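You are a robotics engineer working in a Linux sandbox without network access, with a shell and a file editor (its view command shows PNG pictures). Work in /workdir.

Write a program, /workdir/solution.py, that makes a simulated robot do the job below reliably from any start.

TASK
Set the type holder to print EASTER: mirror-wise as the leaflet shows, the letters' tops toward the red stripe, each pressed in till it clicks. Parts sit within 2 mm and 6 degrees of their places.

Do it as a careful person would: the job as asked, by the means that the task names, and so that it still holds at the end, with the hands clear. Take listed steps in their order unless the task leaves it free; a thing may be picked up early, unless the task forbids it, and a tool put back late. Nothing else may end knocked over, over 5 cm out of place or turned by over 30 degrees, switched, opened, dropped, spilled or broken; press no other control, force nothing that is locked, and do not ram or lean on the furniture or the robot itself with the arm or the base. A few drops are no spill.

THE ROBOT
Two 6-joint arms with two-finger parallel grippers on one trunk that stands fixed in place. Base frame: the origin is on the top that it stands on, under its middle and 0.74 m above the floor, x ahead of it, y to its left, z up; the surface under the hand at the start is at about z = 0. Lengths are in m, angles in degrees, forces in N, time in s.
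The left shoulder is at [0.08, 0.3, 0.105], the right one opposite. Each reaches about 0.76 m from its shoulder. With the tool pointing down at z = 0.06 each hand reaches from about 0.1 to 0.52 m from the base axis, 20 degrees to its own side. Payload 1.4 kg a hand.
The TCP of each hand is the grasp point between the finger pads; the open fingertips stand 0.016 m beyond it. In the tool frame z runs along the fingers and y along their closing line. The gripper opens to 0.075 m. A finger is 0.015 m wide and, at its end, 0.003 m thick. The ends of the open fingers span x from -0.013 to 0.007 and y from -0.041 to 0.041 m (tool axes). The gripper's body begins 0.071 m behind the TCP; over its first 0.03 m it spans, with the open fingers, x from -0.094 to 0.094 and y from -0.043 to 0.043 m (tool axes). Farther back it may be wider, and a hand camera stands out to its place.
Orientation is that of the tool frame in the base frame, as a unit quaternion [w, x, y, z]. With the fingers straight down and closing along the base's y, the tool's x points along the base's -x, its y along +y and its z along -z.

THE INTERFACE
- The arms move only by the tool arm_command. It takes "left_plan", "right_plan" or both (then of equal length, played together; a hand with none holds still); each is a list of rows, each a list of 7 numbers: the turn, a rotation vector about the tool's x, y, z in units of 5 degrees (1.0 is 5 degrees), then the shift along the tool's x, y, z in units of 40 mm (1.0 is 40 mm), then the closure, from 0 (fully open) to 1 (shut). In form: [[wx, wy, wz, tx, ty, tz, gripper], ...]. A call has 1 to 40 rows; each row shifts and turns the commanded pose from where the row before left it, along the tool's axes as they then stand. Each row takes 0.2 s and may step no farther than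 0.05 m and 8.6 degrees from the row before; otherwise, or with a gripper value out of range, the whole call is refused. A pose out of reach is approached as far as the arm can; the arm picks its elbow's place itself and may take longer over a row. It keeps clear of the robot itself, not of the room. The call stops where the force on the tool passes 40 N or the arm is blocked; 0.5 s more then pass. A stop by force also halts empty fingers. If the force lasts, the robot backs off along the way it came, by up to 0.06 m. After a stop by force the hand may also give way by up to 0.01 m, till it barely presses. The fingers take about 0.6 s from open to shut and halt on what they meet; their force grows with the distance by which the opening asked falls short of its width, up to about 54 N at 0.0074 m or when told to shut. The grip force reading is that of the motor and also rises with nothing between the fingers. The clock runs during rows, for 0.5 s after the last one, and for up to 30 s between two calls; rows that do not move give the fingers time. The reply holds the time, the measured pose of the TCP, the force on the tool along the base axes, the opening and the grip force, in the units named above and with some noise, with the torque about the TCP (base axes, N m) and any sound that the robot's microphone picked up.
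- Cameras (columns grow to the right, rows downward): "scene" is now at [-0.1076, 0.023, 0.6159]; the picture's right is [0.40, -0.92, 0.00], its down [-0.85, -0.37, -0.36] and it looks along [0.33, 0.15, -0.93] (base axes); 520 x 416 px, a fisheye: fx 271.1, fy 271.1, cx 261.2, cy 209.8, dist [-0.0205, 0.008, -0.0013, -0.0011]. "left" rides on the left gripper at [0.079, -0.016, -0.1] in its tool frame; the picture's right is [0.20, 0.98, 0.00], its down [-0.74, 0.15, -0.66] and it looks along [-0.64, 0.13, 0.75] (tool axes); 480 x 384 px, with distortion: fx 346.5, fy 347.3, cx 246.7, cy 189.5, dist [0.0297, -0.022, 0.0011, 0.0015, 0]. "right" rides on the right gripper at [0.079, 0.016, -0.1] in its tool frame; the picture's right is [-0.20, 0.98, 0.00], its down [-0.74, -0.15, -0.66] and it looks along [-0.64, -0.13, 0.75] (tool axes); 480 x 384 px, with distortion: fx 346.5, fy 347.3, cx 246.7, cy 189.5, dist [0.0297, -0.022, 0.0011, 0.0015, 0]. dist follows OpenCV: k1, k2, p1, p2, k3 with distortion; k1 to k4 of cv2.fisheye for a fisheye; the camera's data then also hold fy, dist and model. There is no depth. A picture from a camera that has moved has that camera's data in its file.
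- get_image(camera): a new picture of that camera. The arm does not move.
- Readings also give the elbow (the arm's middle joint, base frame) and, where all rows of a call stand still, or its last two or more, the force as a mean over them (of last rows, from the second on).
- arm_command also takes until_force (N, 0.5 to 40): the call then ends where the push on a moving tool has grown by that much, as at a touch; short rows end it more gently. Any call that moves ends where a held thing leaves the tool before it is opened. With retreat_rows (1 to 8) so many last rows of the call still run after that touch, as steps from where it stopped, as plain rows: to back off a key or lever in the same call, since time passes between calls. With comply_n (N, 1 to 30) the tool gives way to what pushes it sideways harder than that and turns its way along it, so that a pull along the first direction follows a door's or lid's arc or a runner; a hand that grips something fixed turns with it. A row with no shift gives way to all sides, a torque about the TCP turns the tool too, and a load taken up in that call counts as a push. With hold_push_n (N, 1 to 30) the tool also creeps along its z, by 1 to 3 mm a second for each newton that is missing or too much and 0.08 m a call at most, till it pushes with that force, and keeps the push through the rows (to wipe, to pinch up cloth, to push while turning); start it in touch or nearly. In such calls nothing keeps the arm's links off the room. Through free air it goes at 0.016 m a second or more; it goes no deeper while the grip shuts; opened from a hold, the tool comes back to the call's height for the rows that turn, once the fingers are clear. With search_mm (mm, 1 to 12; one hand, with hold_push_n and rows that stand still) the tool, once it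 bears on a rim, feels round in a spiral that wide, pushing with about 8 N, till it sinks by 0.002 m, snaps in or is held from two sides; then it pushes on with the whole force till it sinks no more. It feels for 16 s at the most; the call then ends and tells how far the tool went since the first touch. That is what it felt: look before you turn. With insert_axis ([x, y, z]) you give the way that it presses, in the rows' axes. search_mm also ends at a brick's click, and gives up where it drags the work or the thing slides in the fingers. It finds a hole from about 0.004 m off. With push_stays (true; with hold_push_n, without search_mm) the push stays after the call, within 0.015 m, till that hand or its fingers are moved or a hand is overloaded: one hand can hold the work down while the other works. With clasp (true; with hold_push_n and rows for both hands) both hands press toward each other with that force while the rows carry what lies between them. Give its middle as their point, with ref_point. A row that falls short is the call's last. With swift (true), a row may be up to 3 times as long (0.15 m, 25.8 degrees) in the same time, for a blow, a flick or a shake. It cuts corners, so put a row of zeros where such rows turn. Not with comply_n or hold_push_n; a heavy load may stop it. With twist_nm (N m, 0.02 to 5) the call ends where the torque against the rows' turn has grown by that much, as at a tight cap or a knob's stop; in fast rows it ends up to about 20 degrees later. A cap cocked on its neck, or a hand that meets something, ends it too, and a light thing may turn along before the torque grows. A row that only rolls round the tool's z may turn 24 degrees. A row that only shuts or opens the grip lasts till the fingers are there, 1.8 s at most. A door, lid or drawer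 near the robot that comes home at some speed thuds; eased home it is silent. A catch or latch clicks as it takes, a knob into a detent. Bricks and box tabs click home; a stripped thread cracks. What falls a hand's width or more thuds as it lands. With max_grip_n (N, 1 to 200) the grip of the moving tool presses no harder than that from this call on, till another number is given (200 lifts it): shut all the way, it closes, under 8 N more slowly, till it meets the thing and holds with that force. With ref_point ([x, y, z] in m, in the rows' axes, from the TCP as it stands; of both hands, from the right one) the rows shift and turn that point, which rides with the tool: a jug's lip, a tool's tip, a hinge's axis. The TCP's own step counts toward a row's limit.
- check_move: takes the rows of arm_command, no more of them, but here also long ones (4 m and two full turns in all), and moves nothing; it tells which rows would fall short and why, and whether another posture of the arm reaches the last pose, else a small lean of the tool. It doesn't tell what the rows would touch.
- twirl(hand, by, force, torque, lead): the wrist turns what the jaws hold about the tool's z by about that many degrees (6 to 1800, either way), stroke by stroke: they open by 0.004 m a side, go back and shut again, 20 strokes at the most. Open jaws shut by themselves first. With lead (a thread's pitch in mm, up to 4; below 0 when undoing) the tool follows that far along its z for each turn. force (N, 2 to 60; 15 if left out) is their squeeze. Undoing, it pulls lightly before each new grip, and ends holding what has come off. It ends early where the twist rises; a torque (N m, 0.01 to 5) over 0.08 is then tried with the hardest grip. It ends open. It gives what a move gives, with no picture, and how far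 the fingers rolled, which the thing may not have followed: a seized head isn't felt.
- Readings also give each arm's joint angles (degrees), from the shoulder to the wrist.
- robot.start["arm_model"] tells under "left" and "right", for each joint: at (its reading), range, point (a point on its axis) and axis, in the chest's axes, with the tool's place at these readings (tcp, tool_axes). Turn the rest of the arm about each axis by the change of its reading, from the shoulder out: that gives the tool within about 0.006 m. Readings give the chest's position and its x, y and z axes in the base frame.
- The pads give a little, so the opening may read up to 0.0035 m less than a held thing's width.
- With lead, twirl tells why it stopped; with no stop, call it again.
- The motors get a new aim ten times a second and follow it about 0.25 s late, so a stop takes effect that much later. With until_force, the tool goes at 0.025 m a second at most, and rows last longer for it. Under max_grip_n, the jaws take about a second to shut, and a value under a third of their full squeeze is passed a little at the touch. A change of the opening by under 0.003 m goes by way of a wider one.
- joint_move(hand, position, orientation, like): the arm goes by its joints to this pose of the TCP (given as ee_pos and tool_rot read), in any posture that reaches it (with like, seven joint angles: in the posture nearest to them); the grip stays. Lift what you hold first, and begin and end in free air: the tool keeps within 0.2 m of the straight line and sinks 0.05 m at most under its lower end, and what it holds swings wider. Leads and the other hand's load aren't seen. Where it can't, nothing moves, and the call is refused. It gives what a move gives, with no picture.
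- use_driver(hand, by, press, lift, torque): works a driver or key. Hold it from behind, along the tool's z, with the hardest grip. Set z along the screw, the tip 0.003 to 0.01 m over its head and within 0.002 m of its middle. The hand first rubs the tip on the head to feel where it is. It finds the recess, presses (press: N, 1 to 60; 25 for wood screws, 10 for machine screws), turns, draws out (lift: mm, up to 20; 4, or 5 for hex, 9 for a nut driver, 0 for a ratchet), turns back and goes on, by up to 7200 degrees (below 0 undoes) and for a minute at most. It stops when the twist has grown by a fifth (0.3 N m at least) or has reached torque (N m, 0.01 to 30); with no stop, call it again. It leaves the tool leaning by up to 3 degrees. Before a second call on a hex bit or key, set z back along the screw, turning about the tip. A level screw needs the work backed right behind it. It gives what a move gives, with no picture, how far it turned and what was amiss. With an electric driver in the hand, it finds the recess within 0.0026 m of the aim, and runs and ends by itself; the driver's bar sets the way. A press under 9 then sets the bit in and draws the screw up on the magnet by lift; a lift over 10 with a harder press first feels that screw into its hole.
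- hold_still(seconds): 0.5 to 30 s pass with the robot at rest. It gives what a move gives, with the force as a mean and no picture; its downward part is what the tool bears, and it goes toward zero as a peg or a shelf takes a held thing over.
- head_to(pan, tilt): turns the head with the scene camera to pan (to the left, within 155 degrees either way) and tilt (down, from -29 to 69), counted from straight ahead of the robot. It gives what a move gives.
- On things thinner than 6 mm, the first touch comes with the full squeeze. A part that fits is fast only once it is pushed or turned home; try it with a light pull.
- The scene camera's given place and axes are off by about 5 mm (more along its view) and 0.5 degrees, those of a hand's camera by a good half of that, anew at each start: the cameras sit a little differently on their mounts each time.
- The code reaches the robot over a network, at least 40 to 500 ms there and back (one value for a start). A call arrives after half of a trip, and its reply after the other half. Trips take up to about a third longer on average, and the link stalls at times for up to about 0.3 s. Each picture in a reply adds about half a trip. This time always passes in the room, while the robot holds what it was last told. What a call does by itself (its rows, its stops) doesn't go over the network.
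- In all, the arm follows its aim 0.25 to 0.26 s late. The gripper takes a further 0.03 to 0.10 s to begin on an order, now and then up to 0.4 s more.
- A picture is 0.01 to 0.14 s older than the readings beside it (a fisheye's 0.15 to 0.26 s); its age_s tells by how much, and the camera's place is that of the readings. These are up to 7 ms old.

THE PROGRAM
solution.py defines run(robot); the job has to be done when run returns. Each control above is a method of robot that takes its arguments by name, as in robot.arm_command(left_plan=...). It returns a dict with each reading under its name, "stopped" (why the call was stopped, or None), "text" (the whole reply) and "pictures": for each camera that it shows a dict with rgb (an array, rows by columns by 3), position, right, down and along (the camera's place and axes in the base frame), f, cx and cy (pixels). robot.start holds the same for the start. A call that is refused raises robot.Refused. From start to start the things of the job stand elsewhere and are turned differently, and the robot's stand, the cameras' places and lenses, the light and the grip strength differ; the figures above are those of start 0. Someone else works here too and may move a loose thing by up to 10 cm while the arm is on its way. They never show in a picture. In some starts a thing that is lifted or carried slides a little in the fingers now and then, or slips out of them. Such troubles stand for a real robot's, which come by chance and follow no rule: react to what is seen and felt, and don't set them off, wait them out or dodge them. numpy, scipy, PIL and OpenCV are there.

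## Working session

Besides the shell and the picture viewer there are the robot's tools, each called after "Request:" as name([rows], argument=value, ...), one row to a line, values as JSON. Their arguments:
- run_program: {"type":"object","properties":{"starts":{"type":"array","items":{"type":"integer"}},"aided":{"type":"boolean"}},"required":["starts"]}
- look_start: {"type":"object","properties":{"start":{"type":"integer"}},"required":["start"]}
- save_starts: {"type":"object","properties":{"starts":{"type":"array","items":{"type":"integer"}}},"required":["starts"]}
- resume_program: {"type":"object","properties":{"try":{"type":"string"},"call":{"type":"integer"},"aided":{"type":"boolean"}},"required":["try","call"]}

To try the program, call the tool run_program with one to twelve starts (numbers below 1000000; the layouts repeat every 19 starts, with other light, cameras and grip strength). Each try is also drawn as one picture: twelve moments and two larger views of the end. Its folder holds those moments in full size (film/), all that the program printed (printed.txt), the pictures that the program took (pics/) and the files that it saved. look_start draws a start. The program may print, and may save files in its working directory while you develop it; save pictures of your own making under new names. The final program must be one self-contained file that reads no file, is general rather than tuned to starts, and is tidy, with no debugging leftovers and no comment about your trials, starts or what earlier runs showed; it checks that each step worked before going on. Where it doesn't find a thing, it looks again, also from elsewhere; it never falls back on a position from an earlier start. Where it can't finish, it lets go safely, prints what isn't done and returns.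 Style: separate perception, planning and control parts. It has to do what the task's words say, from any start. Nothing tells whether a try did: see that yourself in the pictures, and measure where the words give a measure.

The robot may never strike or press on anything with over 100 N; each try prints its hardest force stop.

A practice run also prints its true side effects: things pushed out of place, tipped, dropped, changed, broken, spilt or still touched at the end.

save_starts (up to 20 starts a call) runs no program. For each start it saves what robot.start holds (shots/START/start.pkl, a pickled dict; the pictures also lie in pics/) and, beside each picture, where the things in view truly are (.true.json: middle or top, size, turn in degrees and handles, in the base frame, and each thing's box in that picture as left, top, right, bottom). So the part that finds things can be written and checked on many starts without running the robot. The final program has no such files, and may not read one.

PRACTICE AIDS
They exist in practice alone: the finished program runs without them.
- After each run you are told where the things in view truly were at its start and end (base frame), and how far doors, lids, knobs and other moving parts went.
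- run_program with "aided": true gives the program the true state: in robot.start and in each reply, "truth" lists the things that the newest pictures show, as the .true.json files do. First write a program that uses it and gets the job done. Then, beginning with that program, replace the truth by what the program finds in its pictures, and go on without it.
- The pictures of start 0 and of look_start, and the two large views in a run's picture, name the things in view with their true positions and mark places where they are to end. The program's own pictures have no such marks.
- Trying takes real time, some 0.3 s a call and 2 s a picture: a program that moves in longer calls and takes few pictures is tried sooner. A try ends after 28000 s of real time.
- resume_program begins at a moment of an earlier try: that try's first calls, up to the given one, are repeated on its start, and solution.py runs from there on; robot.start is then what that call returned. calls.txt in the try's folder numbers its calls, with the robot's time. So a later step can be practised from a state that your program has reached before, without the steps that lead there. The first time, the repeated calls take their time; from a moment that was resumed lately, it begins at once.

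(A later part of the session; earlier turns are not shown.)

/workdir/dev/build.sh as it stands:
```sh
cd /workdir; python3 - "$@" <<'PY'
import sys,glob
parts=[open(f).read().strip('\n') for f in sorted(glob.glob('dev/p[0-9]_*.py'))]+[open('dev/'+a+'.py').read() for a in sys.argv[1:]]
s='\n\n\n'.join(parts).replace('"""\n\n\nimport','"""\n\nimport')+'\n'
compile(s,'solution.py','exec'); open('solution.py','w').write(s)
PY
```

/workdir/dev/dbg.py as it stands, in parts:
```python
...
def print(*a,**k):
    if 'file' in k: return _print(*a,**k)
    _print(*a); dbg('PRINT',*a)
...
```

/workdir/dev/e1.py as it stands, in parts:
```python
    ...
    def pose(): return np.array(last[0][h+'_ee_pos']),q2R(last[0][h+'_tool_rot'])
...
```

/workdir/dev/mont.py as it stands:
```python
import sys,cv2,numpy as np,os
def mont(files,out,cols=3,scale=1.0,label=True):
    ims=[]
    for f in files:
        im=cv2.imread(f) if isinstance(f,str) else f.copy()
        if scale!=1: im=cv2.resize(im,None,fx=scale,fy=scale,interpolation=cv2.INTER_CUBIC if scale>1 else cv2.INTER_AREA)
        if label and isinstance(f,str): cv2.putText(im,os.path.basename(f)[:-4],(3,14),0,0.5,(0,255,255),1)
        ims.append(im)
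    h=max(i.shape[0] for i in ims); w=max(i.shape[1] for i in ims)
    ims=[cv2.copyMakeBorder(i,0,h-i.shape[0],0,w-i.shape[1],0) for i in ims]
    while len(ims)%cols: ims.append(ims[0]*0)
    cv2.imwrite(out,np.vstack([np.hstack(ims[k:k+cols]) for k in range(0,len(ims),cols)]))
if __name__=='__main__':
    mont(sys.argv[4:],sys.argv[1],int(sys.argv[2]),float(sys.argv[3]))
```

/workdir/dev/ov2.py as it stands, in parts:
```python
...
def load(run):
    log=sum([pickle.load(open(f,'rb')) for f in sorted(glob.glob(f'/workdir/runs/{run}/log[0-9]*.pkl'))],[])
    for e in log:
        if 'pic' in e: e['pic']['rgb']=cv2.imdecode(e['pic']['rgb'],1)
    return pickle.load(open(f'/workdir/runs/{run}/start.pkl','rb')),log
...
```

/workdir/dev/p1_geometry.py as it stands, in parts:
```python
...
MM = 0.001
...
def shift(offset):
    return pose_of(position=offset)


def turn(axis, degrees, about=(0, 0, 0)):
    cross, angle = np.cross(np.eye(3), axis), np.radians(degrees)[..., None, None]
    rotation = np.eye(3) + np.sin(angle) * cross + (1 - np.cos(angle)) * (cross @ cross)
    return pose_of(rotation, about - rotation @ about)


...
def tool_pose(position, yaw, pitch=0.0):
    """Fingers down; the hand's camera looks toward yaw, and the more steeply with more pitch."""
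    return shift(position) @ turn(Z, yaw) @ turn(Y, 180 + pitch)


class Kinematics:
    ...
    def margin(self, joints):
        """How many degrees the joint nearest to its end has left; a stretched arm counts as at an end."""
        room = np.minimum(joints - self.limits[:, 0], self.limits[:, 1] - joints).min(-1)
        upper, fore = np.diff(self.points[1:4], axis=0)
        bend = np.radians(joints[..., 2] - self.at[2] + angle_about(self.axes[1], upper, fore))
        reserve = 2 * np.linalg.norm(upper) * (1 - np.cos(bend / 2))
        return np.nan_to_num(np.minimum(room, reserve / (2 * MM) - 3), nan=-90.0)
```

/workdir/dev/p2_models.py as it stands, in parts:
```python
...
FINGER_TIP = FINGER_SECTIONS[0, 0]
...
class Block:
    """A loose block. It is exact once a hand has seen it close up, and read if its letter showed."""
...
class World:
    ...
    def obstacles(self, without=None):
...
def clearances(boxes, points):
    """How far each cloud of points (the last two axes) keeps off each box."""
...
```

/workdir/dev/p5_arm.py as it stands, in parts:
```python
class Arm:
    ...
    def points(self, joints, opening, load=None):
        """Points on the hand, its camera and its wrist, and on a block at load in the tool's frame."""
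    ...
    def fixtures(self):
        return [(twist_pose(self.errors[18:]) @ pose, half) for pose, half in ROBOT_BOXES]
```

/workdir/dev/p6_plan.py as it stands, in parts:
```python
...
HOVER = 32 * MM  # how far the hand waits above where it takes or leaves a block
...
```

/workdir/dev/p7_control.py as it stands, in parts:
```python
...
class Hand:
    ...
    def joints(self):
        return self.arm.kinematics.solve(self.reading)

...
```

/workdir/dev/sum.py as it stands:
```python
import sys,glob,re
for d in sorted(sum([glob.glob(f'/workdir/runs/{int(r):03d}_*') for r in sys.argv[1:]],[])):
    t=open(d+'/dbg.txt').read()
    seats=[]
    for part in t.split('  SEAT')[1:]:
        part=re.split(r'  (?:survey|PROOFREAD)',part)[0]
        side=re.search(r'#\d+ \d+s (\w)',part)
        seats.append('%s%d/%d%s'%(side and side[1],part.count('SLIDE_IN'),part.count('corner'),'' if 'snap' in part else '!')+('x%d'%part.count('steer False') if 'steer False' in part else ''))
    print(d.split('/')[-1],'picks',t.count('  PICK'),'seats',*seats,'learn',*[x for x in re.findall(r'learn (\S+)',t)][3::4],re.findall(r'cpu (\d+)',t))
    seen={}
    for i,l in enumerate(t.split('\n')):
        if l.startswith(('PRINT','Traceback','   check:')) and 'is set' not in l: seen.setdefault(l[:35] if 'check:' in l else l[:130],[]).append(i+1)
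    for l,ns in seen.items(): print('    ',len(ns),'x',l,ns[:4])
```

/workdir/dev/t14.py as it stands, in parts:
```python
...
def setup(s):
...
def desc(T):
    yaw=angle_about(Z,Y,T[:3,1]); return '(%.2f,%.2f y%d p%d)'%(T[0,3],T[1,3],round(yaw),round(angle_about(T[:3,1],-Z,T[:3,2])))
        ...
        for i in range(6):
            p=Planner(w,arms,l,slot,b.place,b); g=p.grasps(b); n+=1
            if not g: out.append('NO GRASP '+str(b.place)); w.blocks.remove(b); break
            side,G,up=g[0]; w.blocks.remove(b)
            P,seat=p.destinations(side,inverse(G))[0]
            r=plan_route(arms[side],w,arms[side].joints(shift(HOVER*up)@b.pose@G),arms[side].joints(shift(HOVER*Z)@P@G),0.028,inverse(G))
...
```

```bash
cd /workdir; cat dev/common.py | head -40; ls shots | head -50 | tr '\n' ' '; sed -i 's/g=p.grasps(b); n+=1/g=Chooser().ranked(p.grasps(b)); n+=1/; s/P,seat=p.destinations(side,inverse(G))\[0\]/P,seat=Chooser().ranked(p.destinations(side,inverse(G)))[0]/' dev/t14.py; sh dev/build.sh; (timeout 550 python3 dev/t14.py 0 1 2 3 4 5 6 7 8 > /tmp/a.txt 2>&1 &  timeout 550 python3 dev/t14.py 9 10 11 12 13 14 15 16 17 18 > /tmp/b.txt 2>&1; wait); grep -E "start|NO|unseen|picks|Error" /tmp/a.txt /tmp/b.txt | cut -c1-200
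```

```text
import sys,pickle,glob,time,json,os
sys.path.insert(0,'/workdir/dev')
for f in sorted(glob.glob('/workdir/dev/p[0-9]_*.py')): exec(compile(open(f).read(),f,'exec'),globals())
from mont import mont
np.set_printoptions(precision=2, suppress=True, linewidth=200)
def toolpose(r,h):
    w=r[h+'_tool_rot']; return pose_of(Rotation.from_quat([*w[1:],w[0]]).as_matrix(),r[h+'_ee_pos'])
def truth_of(start):
    return json.load(open(f'/workdir/shots/{start%19}/pics/000_scene.true.json'))['things']
def true_holder(start):
    t=[t for t in truth_of(start) if t['name']=='type holder'][0]
    return shift([*t['centre'][:2],0.028])@turn(Z,t['yaw'])
def draw(v,pts,I,s=1,col=(0,255,0),r=1):
    for p in v.project(pts): cv2.circle(I,(int(round((p[0]+.5)*s-.5)),int(round((p[1]+.5)*s-.5))),r,col,-1)
def bgr(v,s=1): return cv2.resize(np.clip(v.rgb[:,:,::-1],0,255).astype(np.uint8),None,fx=s,fy=s,interpolation=cv2.INTER_CUBIC)
def tw(T): return pose_twist(T)*[57.3,57.3,57.3,1e3,1e3,1e3]
0 1 10 11 12 13 14 15 16 17 18 2 3 4 5 6 7 8 9 /tmp/a.txt:start 0
/tmp/a.txt:   8 picks 8.2s
/tmp/a.txt:start 1
/tmp/a.txt:   9 picks 14.3s
/tmp/a.txt:start 2
/tmp/a.txt:   7 picks 12.1s
/tmp/a.txt:start 3
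/tmp/a.txt:   8 picks 13.2s
/tmp/a.txt:start 4
/tmp/a.txt:   8 picks 11.3s
/tmp/a.txt:start 5
/tmp/a.txt:   6 picks 9.6s
/tmp/a.txt:start 6
/tmp/a.txt:   7 picks 6.4s
/tmp/a.txt:start 7
/tmp/a.txt:   6 picks 6.0s
/tmp/a.txt:start 8
/tmp/a.txt:   A unseen
/tmp/a.txt:   7 picks 7.6s
/tmp/b.txt:start 9
/tmp/b.txt:   T unseen
/tmp/b.txt:   6 picks 10.8s
/tmp/b.txt:start 10
/tmp/b.txt:   8 picks 12.4s
/tmp/b.txt:start 11
/tmp/b.txt:   7 picks 7.7s
/tmp/b.txt:start 12
/tmp/b.txt:   8 picks 10.9s
/tmp/b.txt:start 13
/tmp/b.txt:   T unseen
/tmp/b.txt:   5 picks 6.2s
/tmp/b.txt:start 14
/tmp/b.txt:   6 picks 10.4s
/tmp/b.txt:start 15
/tmp/b.txt:   A unseen
/tmp/b.txt:   7 picks 10.3s
/tmp/b.txt:start 16
/tmp/b.txt:   6 picks 9.3s
/tmp/b.txt:start 17
/tmp/b.txt:   11 picks 13.7s
/tmp/b.txt:start 18
/tmp/b.txt:   6 picks 9.6s
```

```bash
cd /workdir; sh dev/build.sh dbg; wc -l solution.py
```

```text
1902 solution.py
```

Request:
run_program(starts=[20,29,36,26])

```text
start 20: the program ran to its end; ended at 634 s after 336 calls; force stops 0; side effects: none; picture: runs/014_start20/film.png
truly, at the start (base frame, m): letter e block middle [0.342, 0.241, 0.014], turned -134.0 degrees; letter a block middle [0.383, -0.062, 0.02], turned 34.0 degrees; letter s block middle [0.374, -0.014, 0.02], turned -17.0 degrees; letter t block middle [0.262, -0.063, 0.02], turned 179.0 degrees; letter e block middle [0.189, 0.051, 0.011], turned -163.0 degrees; letter r block middle [0.421, -0.109, 0.02], turned -88.0 degrees; letter y block middle [0.39, -0.285, 0.02], turned -90.0 degrees; letter p block middle [0.295, -0.22, 0.02], turned -90.0 degrees; project board middle [0.34, -0.07, 0.003], turned -90.0 degrees; type holder middle [0.315, -0.07, 0.017], turned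 -90.0 degrees; letter stamp leaflet middle [0.603, -0.114, 0.133], turned -87.0 degrees; egg-shaped soap middle [0.27, 0.59, 0.009], turned -170.0 degrees; glue bottle middle [0.68, -0.55, 0.088], turned -110.0 degrees; masking tape middle [0.57, -0.63, 0.013], turned 110.0 degrees
truly, at the end (base frame, m): letter e block middle [0.316, -0.029, 0.034], turned -90.0 degrees; letter a block middle [0.316, -0.11, 0.034], turned -90.0 degrees; letter s block middle [0.316, -0.083, 0.034], turned 90.0 degrees; letter t block middle [0.316, -0.056, 0.034], turned -90.0 degrees; letter e block middle [0.315, -0.137, 0.034], turned -90.0 degrees; letter r block middle [0.316, -0.002, 0.034], turned -90.0 degrees; letter y block middle [0.39, -0.285, 0.02], turned -90.0 degrees; letter p block middle [0.295, -0.22, 0.02], turned -90.0 degrees; type holder middle [0.316, -0.07, 0.017], turned -90.0 degrees; masking tape middle [0.57, -0.63, 0.013], turned 110.0 degrees; project board middle [0.34, -0.07, 0.003], turned -90.0 degrees
EASTER is set: each letter clicked in and was seen in its slot.

start 29: the program ran to its end; ended at 736 s after 384 calls; force stops 0; side effects: none; picture: runs/014_start29/film.png
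truly, at the start (base frame, m): letter e block middle [0.352, 0.018, 0.02], turned 47.0 degrees; letter a block middle [0.248, -0.084, 0.02], turned 54.0 degrees; letter s block middle [0.386, -0.063, 0.02], turned -43.0 degrees; letter t block middle [0.142, -0.309, 0.014], turned 142.0 degrees; letter e block middle [0.228, 0.118, 0.018], turned 43.0 degrees; letter r block middle [0.346, 0.075, 0.02], turned 121.0 degrees; letter y block middle [0.39, -0.385, 0.02], turned -90.0 degrees; letter p block middle [0.295, -0.32, 0.02], turned -90.0 degrees; project board middle [0.34, -0.17, 0.003], turned -90.0 degrees; type holder middle [0.315, -0.17, 0.017], turned -90.0 degrees; letter stamp leaflet middle [0.582, -0.158, 0.133], turned -93.0 degrees
truly, at the end (base frame, m): letter e block middle [0.315, -0.238, 0.034], turned -90.0 degrees; letter a block middle [0.315, -0.211, 0.034], turned -90.0 degrees; letter s block middle [0.315, -0.184, 0.034], turned 91.0 degrees; letter t block middle [0.315, -0.157, 0.034], turned -90.0 degrees; letter e block middle [0.315, -0.13, 0.034], turned -90.0 degrees; letter r block middle [0.315, -0.103, 0.034], turned -89.0 degrees; egg-shaped soap middle [0.27, 0.49, 0.009], turned -170.0 degrees; letter p block middle [0.295, -0.32, 0.02], turned -90.0 degrees; letter y block middle [0.39, -0.385, 0.02], turned -90.0 degrees; type holder middle [0.315, -0.17, 0.017], turned -90.0 degrees; project board middle [0.34, -0.17, 0.003], turned -90.0 degrees
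Setback with the T: no hand can take the T
Setback with the T: no hand can take the T
Setback with the T: no hand can take the T
Setback with the T: no hand can take the T
Setback with the T: no hand can take the T
Setback with the T: the T is not where it was
EASTER is set: each letter clicked in and was seen in its slot.

start 36: the program ran to its end; ended at 692 s after 379 calls; force stops 0; side effects: none; picture: runs/014_start36/film.png
truly, at the start (base frame, m): letter e block middle [0.109, 0.061, 0.017], turned -116.0 degrees; letter a block middle [0.351, -0.244, 0.02], turned 148.0 degrees; letter s block middle [0.098, -0.041, 0.011], turned 164.0 degrees; letter t block middle [0.277, -0.123, 0.02], turned 31.0 degrees; letter e block middle [0.348, -0.071, 0.02], turned 96.0 degrees; letter r block middle [0.125, 0.009, 0.02], turned 119.0 degrees; letter y block middle [0.29, -0.335, 0.02], turned -90.0 degrees; letter stamp leaflet middle [0.493, -0.157, 0.133], turned -89.0 degrees; letter p block middle [0.195, -0.27, 0.02], turned -90.0 degrees; project board middle [0.24, -0.12, 0.003], turned -90.0 degrees; type holder middle [0.215, -0.12, 0.017], turned -90.0 degrees; egg-shaped soap middle [0.17, 0.54, 0.009], turned -170.0 degrees; glue bottle middle [0.58, -0.6, 0.088], turned -110.0 degrees; masking tape middle [0.47, -0.68, 0.013], turned 110.0 degrees
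truly, at the end (base frame, m): letter e block middle [0.215, -0.079, 0.034], turned -90.0 degrees; letter a block middle [0.215, -0.16, 0.034], turned -89.0 degrees; letter s block middle [0.215, -0.133, 0.034], turned -90.0 degrees; letter t block middle [0.215, -0.106, 0.034], turned -90.0 degrees; letter e block middle [0.215, -0.187, 0.034], turned -90.0 degrees; letter r block middle [0.216, -0.052, 0.034], turned -90.0 degrees; letter y block middle [0.29, -0.335, 0.02], turned -90.0 degrees; letter p block middle [0.195, -0.27, 0.02], turned -90.0 degrees; type holder middle [0.215, -0.119, 0.017], turned -90.0 degrees; project board middle [0.24, -0.12, 0.003], turned -90.0 degrees; masking tape middle [0.47, -0.68, 0.013], turned 110.0 degrees; letter stamp leaflet middle [0.493, -0.157, 0.133], turned -89.0 degrees; glue bottle middle [0.58, -0.6, 0.088], turned -110.0 degrees
EASTER is set: each letter clicked in and was seen in its slot.

start 26: the program ran to its end; ended at 533 s after 264 calls; force stops 0; side effects: none; picture: runs/014_start26/film.png
truly, at the start (base frame, m): letter e block middle [0.382, 0.083, 0.02], turned 30.0 degrees; letter a block middle [0.37, -0.176, 0.02], turned 78.0 degrees; letter s block middle [0.374, -0.009, 0.02], turned -20.0 degrees; letter t block middle [0.368, -0.241, 0.02], turned -56.0 degrees; letter e block middle [0.374, -0.099, 0.02], turned -167.0 degrees; letter r block middle [0.427, 0.182, 0.016], turned 79.0 degrees; letter y block middle [0.34, -0.285, 0.02], turned -90.0 degrees; letter p block middle [0.245, -0.22, 0.02], turned -90.0 degrees; project board middle [0.29, -0.07, 0.003], turned -90.0 degrees; type holder middle [0.265, -0.07, 0.017], turned -90.0 degrees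; letter stamp leaflet middle [0.556, -0.06, 0.133], turned -91.0 degrees; glue bottle middle [0.63, -0.55, 0.088], turned -110.0 degrees; egg-shaped soap middle [0.22, 0.59, 0.009], turned -170.0 degrees
truly, at the end (base frame, m): letter e block middle [0.265, -0.029, 0.034], turned -91.0 degrees; letter a block middle [0.264, -0.11, 0.034], turned -90.0 degrees; letter s block middle [0.265, -0.083, 0.034], turned -90.0 degrees; letter t block middle [0.265, -0.056, 0.034], turned -90.0 degrees; letter e block middle [0.264, -0.137, 0.034], turned -91.0 degrees; letter r block middle [0.265, -0.002, 0.034], turned -91.0 degrees; letter y block middle [0.34, -0.285, 0.02], turned -90.0 degrees; letter p block middle [0.245, -0.22, 0.02], turned -90.0 degrees; masking tape middle [0.52, -0.63, 0.013], turned 110.0 degrees; type holder middle [0.265, -0.07, 0.017], turned -91.0 degrees; project board middle [0.29, -0.07, 0.003], turned -90.0 degrees; glue bottle middle [0.63, -0.55, 0.088], turned -110.0 degrees
EASTER is set: each letter clicked in and was seen in its slot.
```

```bash
cd /workdir; python3 dev/sum.py 14; du -sh runs; df -h . | tail -1
```

```text
014_start20 picks 9 seats r1/3 r1/2 r1/3 r1/1 r1/2 r1/3 learn 0.95 0.82 ['87']
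014_start26 picks 6 seats r1/3 r1/3 r1/3 r1/2 l1/3 l1/3 learn 0.61 0.66 ['55']
014_start29 picks 15 seats r1/3 r1/2 r1/2 r1/3 r1/3 r1/2 learn 0.55 0.91 ['103']
     6 x    check: right hand would fall sho [220, 235, 249, 270]
     5 x PRINT Setback with the T: no hand can take the T [222, 237, 251, 272]
     1 x PRINT Setback with the T: the T is not where it was [300]
014_start36 picks 11 seats r1/2 r1/3 r1/3 r1/2 r1/3 r1/3 learn 0.59 1.19 ['77']
380M	runs
/dev/vda        252G  1.8G   80G   3% /
```

View /workdir/runs/014_start29/film.png

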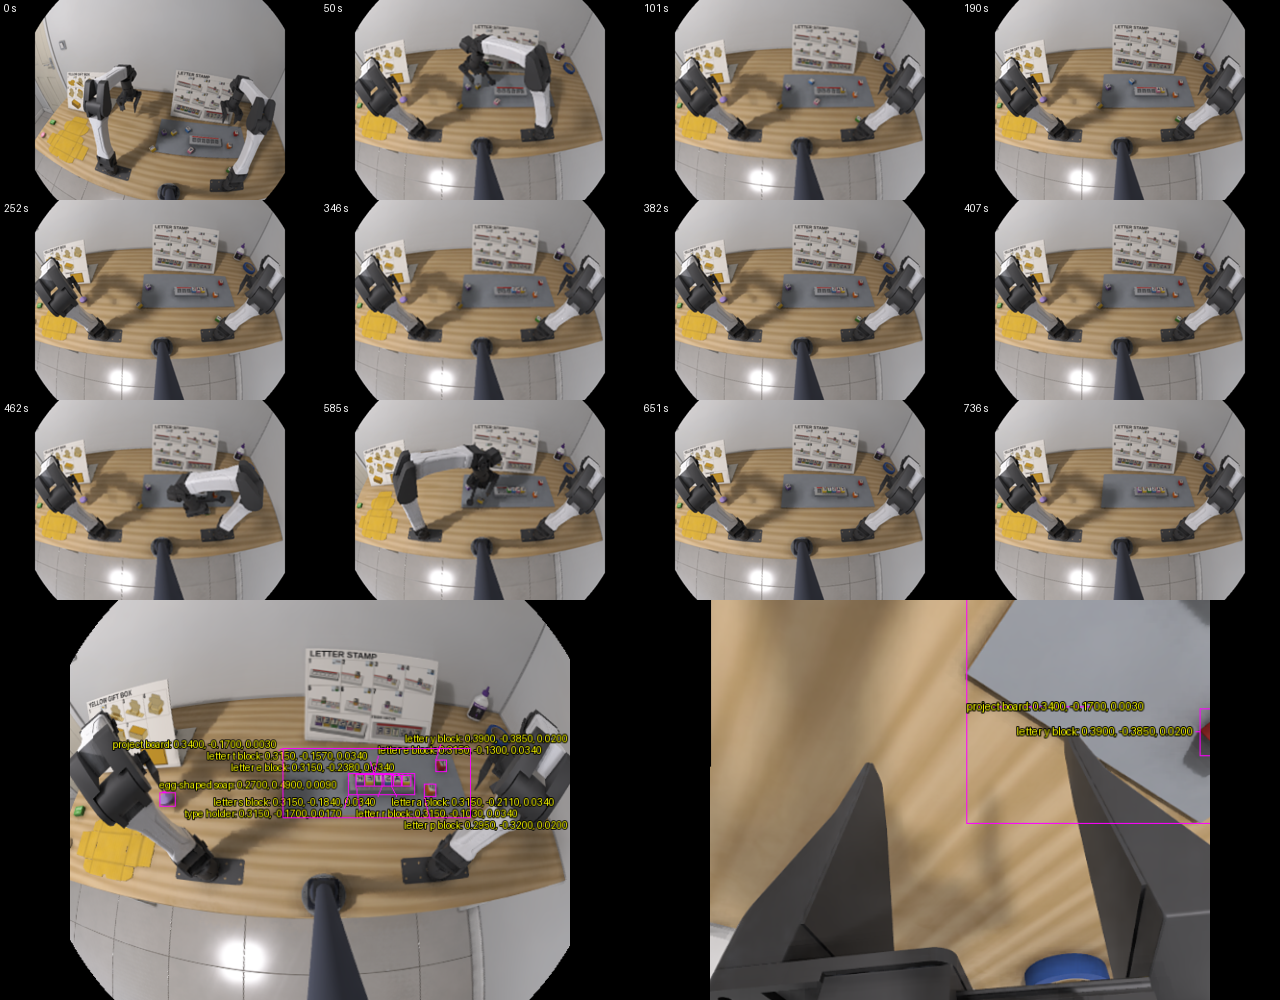

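```bash
cd /workdir; sed -n 205,345p runs/014_start29/dbg.txt | cut -c1-330
```

```text
    #143 272s l 2  (313,-137,85 y0 p-30) F [-0.5, 0.4, 0.4] gap 74.8 
   travel left (313,-137,85 y0 p-30) True [0.  0.1 0.2 0.3 0.1 0.2]
   #144 holder 0.92 347 True
   learn 0.94
    #146 278s l 22  (329,-83,81 y-105 p-14) F [0.0, -1.3, 0.5] gap 74.8 
   travel left (328,-84,85 y-105 p-15) True [ 0.4  0.7 -0.5  2.6  0.9  3.8]
   #147 holder 0.79 445 True
   learn 0.91
    #149 283s l 14  (160,-223,86 y-105 p-30) F [0.3, 0.0, 0.4] gap 74.8 
   travel left (160,-224,85 y-105 p-30) True [-0.2 -0.1  0.3  0.3 -0.4 -1.7]
   #150 seen T+2.31[  -0.6    0.2  142.2  145.5 -313.4   12.7]
  PICK T 3
    #152 294s l 40  (216,455,117 y45 p0) F [-0.2, -0.5, 0.4] gap 74.8 
    #153 295s l 1  (216,455,117 y45 p0) F [-0.3, -0.5, -0.6] gap 74.8 
   travel left (216,456,120 y45 p0) True [-0.   0.1  0.1 -0.3 -0.9  2.7]
   check: right hand would fall short: row 20, 21 (row 20: the arm would meet the robot's body; short by 0.021 m and 3.0 degrees; no clear posture reaches the last pose from here; it does with the tool turned by [-23.0, 19.0, -2.0] degrees about the base axes)
   travel right (150,-307,59 y52 p30) False
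PRINT Setback with the T: no hand can take the T
   #155 holder 0.77 264 True
  survey [ -90.   318.5 -172.6] True True R(274,486) Y(393,-384) E(232,110) P(298,-319) R(347,71) T(144,-308)
  FIND T 
    #158 307s l 40  (160,-225,92 y-105 p-30) F [-0.8, 1.0, -0.7] gap 74.8 
    #159 308s l 1  (160,-225,92 y-105 p-30) F [-0.5, 0.6, -0.2] gap 74.8 
    #160 309s l 2  (159,-224,82 y-105 p-30) F [0.5, 0.2, 0.0] gap 74.8 
   travel left (160,-224,85 y-105 p-30) True [-0.1  0.2 -0.1  1.6 -0.3  2.6]
   #161 seen T+2.32[  -0.9    0.1  142.2  145.  -313.2   12.6]
  PICK T 3
    #163 321s l 40  (220,457,120 y45 p0) F [0.8, 1.2, -0.6] gap 74.8 
    #164 322s l 1  (220,457,120 y45 p0) F [1.2, -1.0, 0.8] gap 74.8 
   travel left (216,456,120 y45 p0) True [-0.2  0.   0.1 -4.  -2.6 -0.3]
   check: right hand would fall short: row 20, 21 (row 20: the arm would meet the robot's body; short by 0.022 m and 3.0 degrees; no clear posture reaches the last pose from here; it does with the tool turned by [-23.0, 19.0, -2.0] degrees about the base axes)
   travel right (149,-307,58 y52 p30) False
PRINT Setback with the T: no hand can take the T
   #166 holder 0.78 267 True
  survey [ -90.1  318.5 -172.7] True True R(274,486) Y(393,-384) E(232,110) P(298,-319) R(347,71) T(144,-308) A(264,463)
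  FIND T 
    #169 334s l 40  (157,-224,86 y-105 p-30) F [0.0, 0.1, -0.3] gap 74.8 
    #170 334s l 1  (157,-224,86 y-105 p-30) F [0.5, -0.1, -0.1] gap 74.8 
   travel left (160,-224,85 y-105 p-30) True [ 0.  -0.2 -0.1 -1.  -2.6 -0.5]
   #171 seen T+2.32[  -0.6    0.2  142.6  145.2 -312.7   12.7]
  PICK T 3
    #173 346s l 40  (218,455,120 y45 p0) F [-0.2, 0.5, -1.3] gap 74.8 
    #174 347s l 1  (218,455,120 y45 p0) F [1.4, 0.3, -0.1] gap 74.8 
   travel left (216,456,120 y45 p0) True [ 0.1 -0.1  0.4 -1.2 -1.7  0. ]
   check: right hand would fall short: row 20, 21 (row 20: the arm would meet the robot's body; short by 0.021 m and 3.0 degrees; no clear posture reaches the last pose from here; it does with the tool turned by [-24.0, 19.0, -2.0] degrees about the base axes)
   travel right (150,-306,59 y53 p30) False
PRINT Setback with the T: no hand can take the T
   #176 holder 0.77 263 True
  survey [ -90.1  318.5 -172.7] True True R(274,486) Y(393,-384) E(232,110) P(298,-319) R(347,71) T(144,-308)
  FIND T 
    #179 353s r 11  (165,-335,87 y-45 p15) F [1.0, -1.2, -0.4] gap 75.1 
   travel right (166,-333,85 y-45 p15) True [-0.3  0.1  0.1 -0.4 -2.1 -1.8]
   #180 seen
    #182 356s r 11  (215,-453,119 y-45 p0) F [-0.5, 0.3, 0.2] gap 75.1 
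   travel right (216,-456,120 y-45 p0) True [-0.3  0.   0.2  2.3  1.1  1.4]
   #183 holder 0.77 268 True
  survey [ -90.1  318.5 -172.6] True True R(274,486) Y(393,-384) E(232,110) P(298,-319) R(347,71) T(142,-308)
    #186 368s l 40  (137,-223,88 y-90 p-30) F [0.1, 0.7, 0.0] gap 74.8 
    #187 369s l 1  (137,-223,88 y-90 p-30) F [0.0, -0.8, -0.3] gap 74.8 
   travel left (135,-223,85 y-90 p-30) True [-0.2 -0.2 -0.3 -1.7  1.8 -3. ]
   #188 seen T+2.30[  -0.4    0.6  142.   147.4 -313.4   11.7]
  PICK T 3
    #190 381s l 40  (220,454,119 y45 p0) F [0.6, 0.4, 0.5] gap 74.8 
    #191 382s l 1  (220,454,119 y45 p0) F [0.0, -0.2, 0.7] gap 74.8 
   travel left (216,456,120 y45 p0) True [-0.1 -0.4 -0.  -1.8 -4.4  1.3]
   check: right hand would fall short: row 20, 21 (row 20: the arm would meet the robot's body; short by 0.017 m and 2.0 degrees; no clear posture reaches the last pose from here; it does with the tool turned by [-23.0, 19.0, -2.0] degrees about the base axes)
   travel right (152,-307,57 y52 p30) False
PRINT Setback with the T: no hand can take the T
   #193 holder 0.77 266 True
  survey [ -90.   318.6 -172.6] True True R(274,488) Y(393,-384) E(232,110) P(298,-319) R(347,71) T(144,-308)
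  FIND T 
    #196 393s l 39  (97,-185,114 y-75 p-30) F [0.5, 0.5, 0.1] gap 74.8 
   travel left (99,-186,110 y-75 p-30) True [ 0.3  0.   0.  -0.5 -1.9 -4.6]
   #197 seen T+2.26[  -0.4    1.   140.2  147.5 -310.4   10.5]
  PICK T 3
    #199 404s l 39  (217,454,115 y45 p0) F [1.4, 0.2, 0.2] gap 74.8 
    #200 405s l 2  (215,455,119 y45 p0) F [0.7, -0.7, -1.2] gap 74.8 
   travel left (216,456,120 y45 p0) True [ 0.   0.3  0.1  1.1 -0.1  0.6]
   check: right hand would fall short: row 19, 20 (row 19: the arm would meet the robot's body; short by 0.02 m and 3.0 degrees; no clear posture reaches the last pose from here; it does with the tool turned by [-23.0, 19.0, -2.0] degrees about the base axes)
   travel right (153,-304,56 y50 p31) False
PRINT Setback with the T: no hand can take the T
   #202 holder 0.77 265 True
  survey [ -90.1  318.5 -172.6] True True R(274,486) Y(393,-384) E(232,110) P(298,-319) R(347,71) T(144,-308)
  FIND T 
    #205 417s l 38  (132,-175,111 y-90 p-30) F [-0.1, -0.3, -0.4] gap 74.8 
   travel left (132,-179,110 y-90 p-30) True [-0.2  0.1  0.   2.6 -0.3 -2.4]
   #206 seen T+2.20[  -2.    -1.4  145.6  146.2 -309.2   10.7]
  PICK T 3
    #208 428s l 38  (216,454,120 y45 p0) F [0.0, -1.2, -0.1] gap 74.8 
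   travel left (216,456,120 y45 p0) True [ 0.1 -0.1  0.1  0.9 -1.3  0.2]
   check: right hand would fall short: row 21, 22 (row 21: the arm would meet the robot's body; short by 0.019 m and 3.0 degrees; no clear posture reaches the last pose from here; it does with the tool turned by [-25.0, 17.0, -2.0] degrees about the base axes)
   travel right (149,-303,57 y56 p29) False
    #211 432s r 12  (151,-316,59 y-34 p29) F [0.8, 0.1, 0.5] gap 42.1 
   travel right (151,-314,57 y-34 p29) True [ 0.6 -0.1 -0.  -0.  -1.5 -2.3]
   #212 follow T None
PRINT Setback with the T: the T is not where it was
    #214 436s r 12  (216,-454,117 y-45 p1) F [-0.8, 0.6, -1.1] gap 74.9 
   travel right (216,-456,120 y-45 p0) True [-0.1  0.6  0.4  0.5  1.1  2.7]
   #215 holder 0.77 268 True
  survey [ -90.1  318.5 -172.6] True True R(274,488) Y(393,-384) E(232,110) P(298,-319) R(347,71) A(264,463) T(164,-358)
  FIND T 
    #218 442s r 11  (165,-376,85 y-75 p0) F [-0.2, -0.2, -0.2] gap 74.9 
   travel right (165,-374,85 y-75 p0) True [-0.  -0.2  0.2 -1.7 -0.8  0.1]
   #219 seen T+2.24[   0.2    2.5  141.   154.2 -374.5   16. ]
  PICK T 3
    #221 448s r 13  (161,-378,63 y-39 p29) F [0.2, -0.8, 0.3] gap 42.0 
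   travel right (161,-378,62 y-39 p29) True [-0.1 -0.2 -0.1  0.7  0.2 -0.7]
   #222 follow T ('1.50', np.True_) [-0.6 -1.   0.3  2.3 -1.   0.6]
    #223 451s r 5 {'until_force': 12} (159,-376,31 y-39 p31) F [-0.5, 0.5, 0.8] gap 42.0 
   #224 follow T ('1.47', np.True_) [ 0.8  0.2 -0.1 -0.1  0.3 -0.1]
    #225 452s r 2  (159,-376,30 y-39 p31) F [0.5, -0.6, 1.1] gap 27.1 
    #226 454s r 5  (160,-376,60 y-39 p31) F [0.4, -0.9, -0.7] gap 27.1 
  DELIVER 3
   #227 follow T ('1.42', np.True_) [-0.5 -0.2  0.1  0.5 -0.5 -1.1]
    #229 462s r 25  (177,-233,61 y90 p30) F [0.2, -0.3, 0.7] gap 27.1 
   travel right (180,-233,61 y90 p30) True [ 0.  -0.3  0.5  0.5  2.6 -0.5]
  PUT_DOWN  
   #230 follow T ('1.50', np.True_) [ 0.4  0.2 -0.3 -0.1  0.1 -0.2]
   #230 seen
    #231 465s r 4 {'until_force': 12} (180,-232,36 y90 p31) F [0.5, 0.0, -0.6] gap 27.1 
    #232 467s r 10 {'until_force': 4} (181,-234,32 y91 p31) F [-0.2, 0.5, -0.4] gap 27.1 stopped in row 8 (right hand): the force on the tool changed by as much as was asked; the commanded pose now l
    #233 468s r 2  (181,-234,32 y91 p31) F [-0.3, -0.9, 0.1] gap 41.0 
    #234 470s r 5  (182,-234,63 y91 p31) F [-0.7, 0.0, 0.5] gap 41.0 
  FIND T 
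    #236 474s r 14  (183,-241,85 y105 p-15) F [0.4, -0.1, 0.3] gap 75.0 
   travel right (183,-241,85 y105 p-15) True [ 0.3 -0.2 -0.  -0.9  0.1 -0. ]
   #237 seen T+2.34[   0.6    0.1  -90.3  183.2 -241.3   15.9]
  PICK T 3
    #239 480s r 11  (182,-237,64 y90 p14) F [-0.2, -0.5, 0.4] gap 42.3 
   travel right (183,-238,63 y90 p15) True [ 0.2 -0.2  0.  -0.2  1.2 -0.5]
   #240 follow T ('1.49', np.True_) [ 0.  -0.3  0.6 -0.  -1.8  1.5]
    #241 483s r 5 {'until_force': 12} (182,-237,33 y90 p15) F [-0.7, -0.8, 1.5] gap 42.3 
   #242 follow T ('1.49', np.True_) [ 0.2  0.4 -0.6 -0.1 -0.2 -0.2]
    #243 484s r 2  (181,-238,33 y90 p15) F [-0.2, -0.3, 0.0] gap 26.9 
    #244 486s r 5  (181,-238,63 y90 p15) F [-0.2, 0.3, -1.2] gap 26.9 
  DELIVER 3
   #245 follow T ('1.38', np.True_) [ 0.1  0.6 -0.3  0.8  0.1  1.4]
    #247 492s r 12  (319,-154,82 y90 p15) F [0.1, 0.8, -0.6] gap 26.9 
   travel right (319,-155,80 y91 p16) True [ 0.  -0.8  0.1 -0.2 -0.5 -2.9]
  SEAT  3 
    #248 493s r 3 {'until_force': 12} (318,-156,81 y90 p10) F [0.2, -0.2, -0.6] gap 26.9 
```

```bash
cd /workdir; cat > dev/t19.py <<'E'
from ov2 import *
import t14
arms,w=t14.setup(10)
st,log=load('014_start29')
for side in arms: print(side, arms[side].kinematics.limits.tolist(), arms[side].kinematics.points[0])
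for place,yaw in (((0.142,-0.309),142),((0.1455,-0.3134),142)):
  b=Block('T',shift([*place,0.0135])@turn(Z,yaw),True,True)
  w.blocks=[x for x in w.blocks if x.letter!='T']
  for side,arm in arms.items():
    for q in range(4):
      for pitch in (-60,-45,-30,-15,0,15,22,30,37,45,55):
        tool=b.pose@turn(Z,90*q)@tool_pose(np.zeros(3),0,pitch)@shift(-FINGER_TIP*Z)
        j=arm.joints(tool); m=arm.kinematics.margin(j); m2=arm.margin(shift(HOVER*Z)@tool)
        if min(m,m2)>-6:
            g=clearances(w.obstacles()+arm.fixtures(),arm.points(j,0.042))/MM
            print(side,t14.desc(tool),j.round(),'m %.1f %.1f'%(m,m2),np.sort(g)[:3].round(1),np.argsort(g)[:3]-len(g))
  print()
E
python3 dev/t19.py
```

```text
right [[-148.0, 173.0], [-88.0, 118.0], [2.0, 175.0], [-88.0, 88.0], [2.0, 178.0], [-118.0, 118.0]] [ 0.06 -0.3   0.06]
left [[-148.0, 173.0], [-88.0, 118.0], [2.0, 175.0], [-88.0, 88.0], [2.0, 178.0], [-118.0, 118.0]] [0.06 0.3  0.06]
right (0.14,-0.31 y142 p0) [  21.  -57.  156.   81.   90. -121.] m -2.9 -2.9 [-37.1  13.5  15. ] [ -1 -17  -3]
right (0.14,-0.31 y142 p15) [ 76. -55. 160.  81. 104. -65.] m 6.5 -0.4 [-34.6  11.9  12.2] [ -1 -17  -3]
right (0.14,-0.31 y142 p22) [ 94. -46. 161.  79. 106. -46.] m 8.5 -0.0 [-36.9   8.8  11.2] [ -1  -3 -17]
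right (0.14,-0.30 y142 p30) [106. -32. 162.  75. 107. -32.] m 12.6 2.4 [-36.2   5.2  10.5] [ -1  -3 -17]
right (0.13,-0.30 y142 p37) [112. -20. 163.  70. 108. -25.] m 12.5 5.8 [-33.1   1.1   9.9] [ -1  -3 -17]
right (0.13,-0.30 y142 p45) [116.  -5. 162.  65. 108. -19.] m 13.3 10.1 [-36.  -11.4  -1.1] [ -1  -3 -17]
right (0.13,-0.30 y142 p55) [119.  13. 159.  60. 108. -13.] m 15.8 15.3 [-37.3 -30.7  -8.4] [ -1 -17  -3]
right (0.14,-0.31 y-128 p0) [-38. -50. 155.  75.  90.  90.] m 12.9 6.0 [-38.2  13.5  15. ] [ -1 -17  -3]
right (0.14,-0.31 y-128 p15) [-71. -41. 157.  72.  78.  56.] m 15.8 7.4 [-33.6  11.7  12. ] [ -1  -3 -17]
right (0.14,-0.31 y-128 p22) [-81. -32. 157.  70.  74.  45.] m 17.7 8.3 [-39.7   8.8  11.3] [ -1  -3 -17]
right (0.14,-0.32 y-128 p30) [-89. -20. 157.  68.  72.  35.] m 18.4 9.8 [-32.8   5.7  10.5] [ -1  -3 -17]
right (0.14,-0.32 y-128 p37) [-93. -10. 156.  66.  70.  29.] m 19.3 11.3 [-36.6   1.1   9.9] [ -1  -3 -17]
right (0.14,-0.32 y-128 p45) [-97.   3. 154.  64.  69.  23.] m 20.9 13.1 [-36.2 -11.4  -1.1] [ -1  -3 -17]
right (0.13,-0.32 y-128 p55) [-100.   18.  151.   63.   67.   17.] m 23.9 14.9 [-29.7 -28.2  -8.4] [-17  -1  -3]
right (0.14,-0.30 y-38 p-30) [ 31. -64. 157.  74. 118.  66.] m 13.6 8.4 [-31.1  10.   17.5] [ -1 -17  -3]
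right (0.14,-0.31 y-38 p-15) [ -4. -53. 155.  65.  98.  33.] m 20.4 16.0 [-15.1  11.7  20.5] [ -1 -17  -3]
right (0.14,-0.31 y-38 p0) [-17. -33. 150.  63.  90.  21.] m 24.8 16.5 [-2.1 13.5 24. ] [ -1 -17  -3]
right (0.15,-0.31 y-38 p15) [-23. -14. 144.  64.  86.  15.] m 23.6 14.8 [-2.8 12.  25.9] [ -1 -17  -3]
right (0.15,-0.31 y-38 p22) [-24.  -5. 141.  66.  85.  13.] m 22.2 13.4 [ 4.8 11.3 17.9] [ -1 -17  -8]
right (0.15,-0.31 y-38 p30) [-26.   5. 137.  68.  84.  11.] m 20.1 11.6 [ 2.4 10.5 12.3] [ -8 -17  -1]
right (0.15,-0.31 y-38 p37) [-27.  13. 134.  70.  83.   9.] m 17.9 9.7 [1.  7.4 9.9] [ -8 -16 -17]
right (0.15,-0.32 y-38 p45) [-27.  21. 130.  73.  82.   8.] m 15.0 7.4 [-2.4 -1.1  2.9] [-16 -17  -8]
right (0.15,-0.32 y-38 p55) [-28.  32. 126.  77.  82.   6.] m 11.1 4.3 [-31.9  -2.2   4.8] [-17 -16  -8]
right (0.14,-0.32 y52 p-30) [-46. -48. 155.  77.  60. -99.] m 10.8 3.6 [-36.5  10.   15.6] [ -1 -17  -3]
right (0.14,-0.31 y52 p-15) [ -9. -50. 154.  69.  77. -60.] m 19.4 12.6 [-29.4  11.7  17.8] [ -1 -17  -3]
right (0.14,-0.31 y52 p0) [ 13. -36. 151.  65.  90. -39.] m 22.9 14.8 [-13.8  13.5  20.5] [ -1 -17  -3]
right (0.14,-0.31 y52 p15) [ 24. -18. 147.  65.  97. -27.] m 23.3 14.3 [-5.1 11.9 22.9] [ -1 -17  -3]
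right (0.15,-0.30 y52 p22) [ 27.  -9. 144.  65.  99. -23.] m 22.6 13.6 [ 1.5 11.2 21.6] [ -1 -17 -16]
right (0.15,-0.30 y52 p30) [ 30.   0. 141.  67. 101. -19.] m 21.4 12.5 [ 6.7 10.5 15.6] [ -1 -17 -16]
right (0.15,-0.30 y52 p37) [ 32.   9. 138.  68. 102. -17.] m 19.8 11.2 [7.4 9.1 9.7] [-16  -1 -15]
right (0.15,-0.30 y52 p45) [ 33.  18. 135.  70. 103. -14.] m 17.6 9.5 [-2.4 -1.1 -0.9] [-16 -17 -15]
right (0.15,-0.30 y52 p55) [ 34.  29. 131.  74. 104. -10.] m 14.4 7.1 [-31.3  -2.2   1.3] [-17 -16 -15]
left (0.15,-0.30 y-128 p-60) [ 72.  54.  65.  17.  44. -37.] m 22.7 19.0 [-25.6  -0.3  11.1] [-17 -16  -1]
left (0.13,-0.30 y-38 p-60) [ 93.  53.  67.  15. 135.  35.] m 24.6 20.9 [-37.4 -25.6  -9.4] [ -1 -17  -3]
left (0.13,-0.30 y-38 p-45) [ 89.  64.  36.  48. 124.  42.] m 1.8 -2.9 [-33.5   3.8   8.6] [ -1  -3 -17]

right (0.14,-0.31 y142 p15) [ 71. -57. 160.  82. 104. -71.] m 6.2 -0.4 [-37.2  11.9  12.4] [ -1 -17  -3]
right (0.14,-0.31 y142 p22) [ 91. -48. 162.  80. 107. -49.] m 7.6 -0.7 [-37.1   9.3  11.2] [ -1  -3 -17]
right (0.14,-0.31 y142 p30) [104. -35. 163.  76. 108. -34.] m 11.9 1.6 [-39.1   5.7  10.5] [ -1  -3 -17]
right (0.14,-0.31 y142 p37) [111. -22. 163.  71. 108. -26.] m 11.5 5.0 [-36.8   1.4   9.9] [ -1  -3 -17]
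right (0.14,-0.31 y142 p45) [115.  -6. 163.  65. 108. -19.] m 12.2 9.6 [-37.4 -11.4  -1.1] [ -1  -3 -17]
right (0.14,-0.31 y142 p55) [119.  13. 161.  60. 109. -14.] m 14.5 15.5 [-37.9 -30.6  -8.4] [ -1 -17  -3]
right (0.15,-0.31 y-128 p-15) [ -6. -40. 151.  77. 103. 123.] m -4.8 -4.8 [-34.   11.7  19.6] [ -1 -17  -3]
right (0.15,-0.31 y-128 p0) [-39. -48. 154.  74.  90.  89.] m 14.4 7.3 [-34.9  13.5  16.9] [ -1 -17  -3]
right (0.14,-0.32 y-128 p15) [-70. -39. 156.  71.  77.  57.] m 17.3 8.7 [-31.3  12.   12.4] [ -1 -17  -3]
right (0.14,-0.32 y-128 p22) [-79. -30. 156.  69.  74.  46.] m 18.7 9.5 [-35.3   9.9  11.3] [ -1  -3 -17]
right (0.14,-0.32 y-128 p30) [-87. -19. 156.  67.  71.  37.] m 19.1 10.8 [-28.4   5.7  10.5] [ -1  -3 -17]
right (0.14,-0.32 y-128 p37) [-92.  -9. 155.  65.  69.  30.] m 20.0 12.1 [-33.6   1.4   9.9] [ -1  -3 -17]
right (0.14,-0.32 y-128 p45) [-95.   3. 153.  64.  68.  24.] m 21.7 13.6 [-31.8 -11.4  -1.1] [ -1  -3 -17]
right (0.14,-0.32 y-128 p55) [-98.  18. 150.  63.  66.  18.] m 24.7 15.0 [-29.4 -23.8  -8.2] [-17  -1  -3]
right (0.14,-0.31 y-38 p-30) [ 24. -65. 158.  72. 116.  59.] m 16.0 10.9 [-31.1  10.   18.8] [ -1 -17  -3]
right (0.14,-0.31 y-38 p-15) [ -7. -51. 154.  64.  98.  30.] m 20.6 17.3 [-11.6  11.7  22.6] [ -1 -17  -3]
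right (0.15,-0.31 y-38 p0) [-18. -32. 149.  62.  90.  19.] m 25.6 17.3 [-6.5 13.5 27. ] [ -1 -17  -3]
right (0.15,-0.32 y-38 p15) [-24. -12. 143.  64.  86.  14.] m 23.9 15.1 [-2.8 12.  24.3] [ -1 -17 -16]
right (0.15,-0.32 y-38 p22) [-25.  -4. 140.  66.  85.  12.] m 22.3 13.6 [ 4.8 11.3 17.9] [ -1 -17  -8]
right (0.15,-0.32 y-38 p30) [-26.   6. 136.  68.  84.  10.] m 19.9 11.5 [ 1.6 10.5 14.1] [ -8 -17 -16]
right (0.15,-0.32 y-38 p37) [-27.  14. 133.  70.  83.   9.] m 17.5 9.5 [1.4 7.4 9.9] [ -8 -16 -17]
right (0.15,-0.32 y-38 p45) [-28.  22. 129.  73.  83.   7.] m 14.5 7.0 [-2.4 -1.1  2.9] [-16 -17  -8]
right (0.16,-0.32 y-38 p55) [-28.  33. 124.  78.  82.   6.] m 10.4 3.7 [-32.   -2.2   9.2] [-17 -16  -8]
right (0.14,-0.32 y52 p-30) [-46. -46. 155.  76.  60. -99.] m 12.1 4.7 [-32.1  10.   17.5] [ -1 -17  -3]
right (0.14,-0.32 y52 p-15) [-12. -48. 153.  68.  77. -63.] m 20.1 13.1 [-28.   11.7  21.3] [ -1 -17  -3]
right (0.15,-0.31 y52 p0) [ 11. -35. 151.  65.  90. -41.] m 23.4 15.3 [-15.8  13.5  24. ] [ -1 -17  -3]
right (0.15,-0.31 y52 p15) [ 22. -18. 146.  64.  97. -29.] m 23.6 14.7 [-3.1 11.9 26.3] [ -1 -17 -16]
right (0.15,-0.31 y52 p22) [ 26.  -9. 144.  65. 100. -25.] m 22.9 13.9 [ 1.5 11.2 21.6] [ -1 -17 -16]
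right (0.15,-0.31 y52 p30) [ 28.   1. 141.  66. 102. -21.] m 21.6 12.7 [ 6.7 10.5 13.3] [ -1 -17 -15]
right (0.15,-0.31 y52 p37) [ 30.   9. 138.  68. 103. -18.] m 20.0 11.4 [7.4 9.1 9.9] [-16  -1 -17]
right (0.15,-0.30 y52 p45) [ 32.  18. 135.  70. 104. -15.] m 17.8 9.7 [-2.4 -1.2 -1.1] [-16 -15 -17]
right (0.15,-0.30 y52 p55) [ 33.  29. 131.  74. 106. -11.] m 14.5 7.2 [-31.1  -2.2   1.3] [-17 -16 -15]
left (0.15,-0.30 y-128 p-60) [ 72.  55.  62.  19.  44. -37.] m 19.9 16.3 [-25.6  -0.3   6.7] [-17 -16  -1]
left (0.13,-0.30 y-38 p-60) [ 92.  54.  65.  16. 135.  35.] m 22.6 18.9 [-37.5 -25.6 -11.6] [ -1 -17  -3]
```

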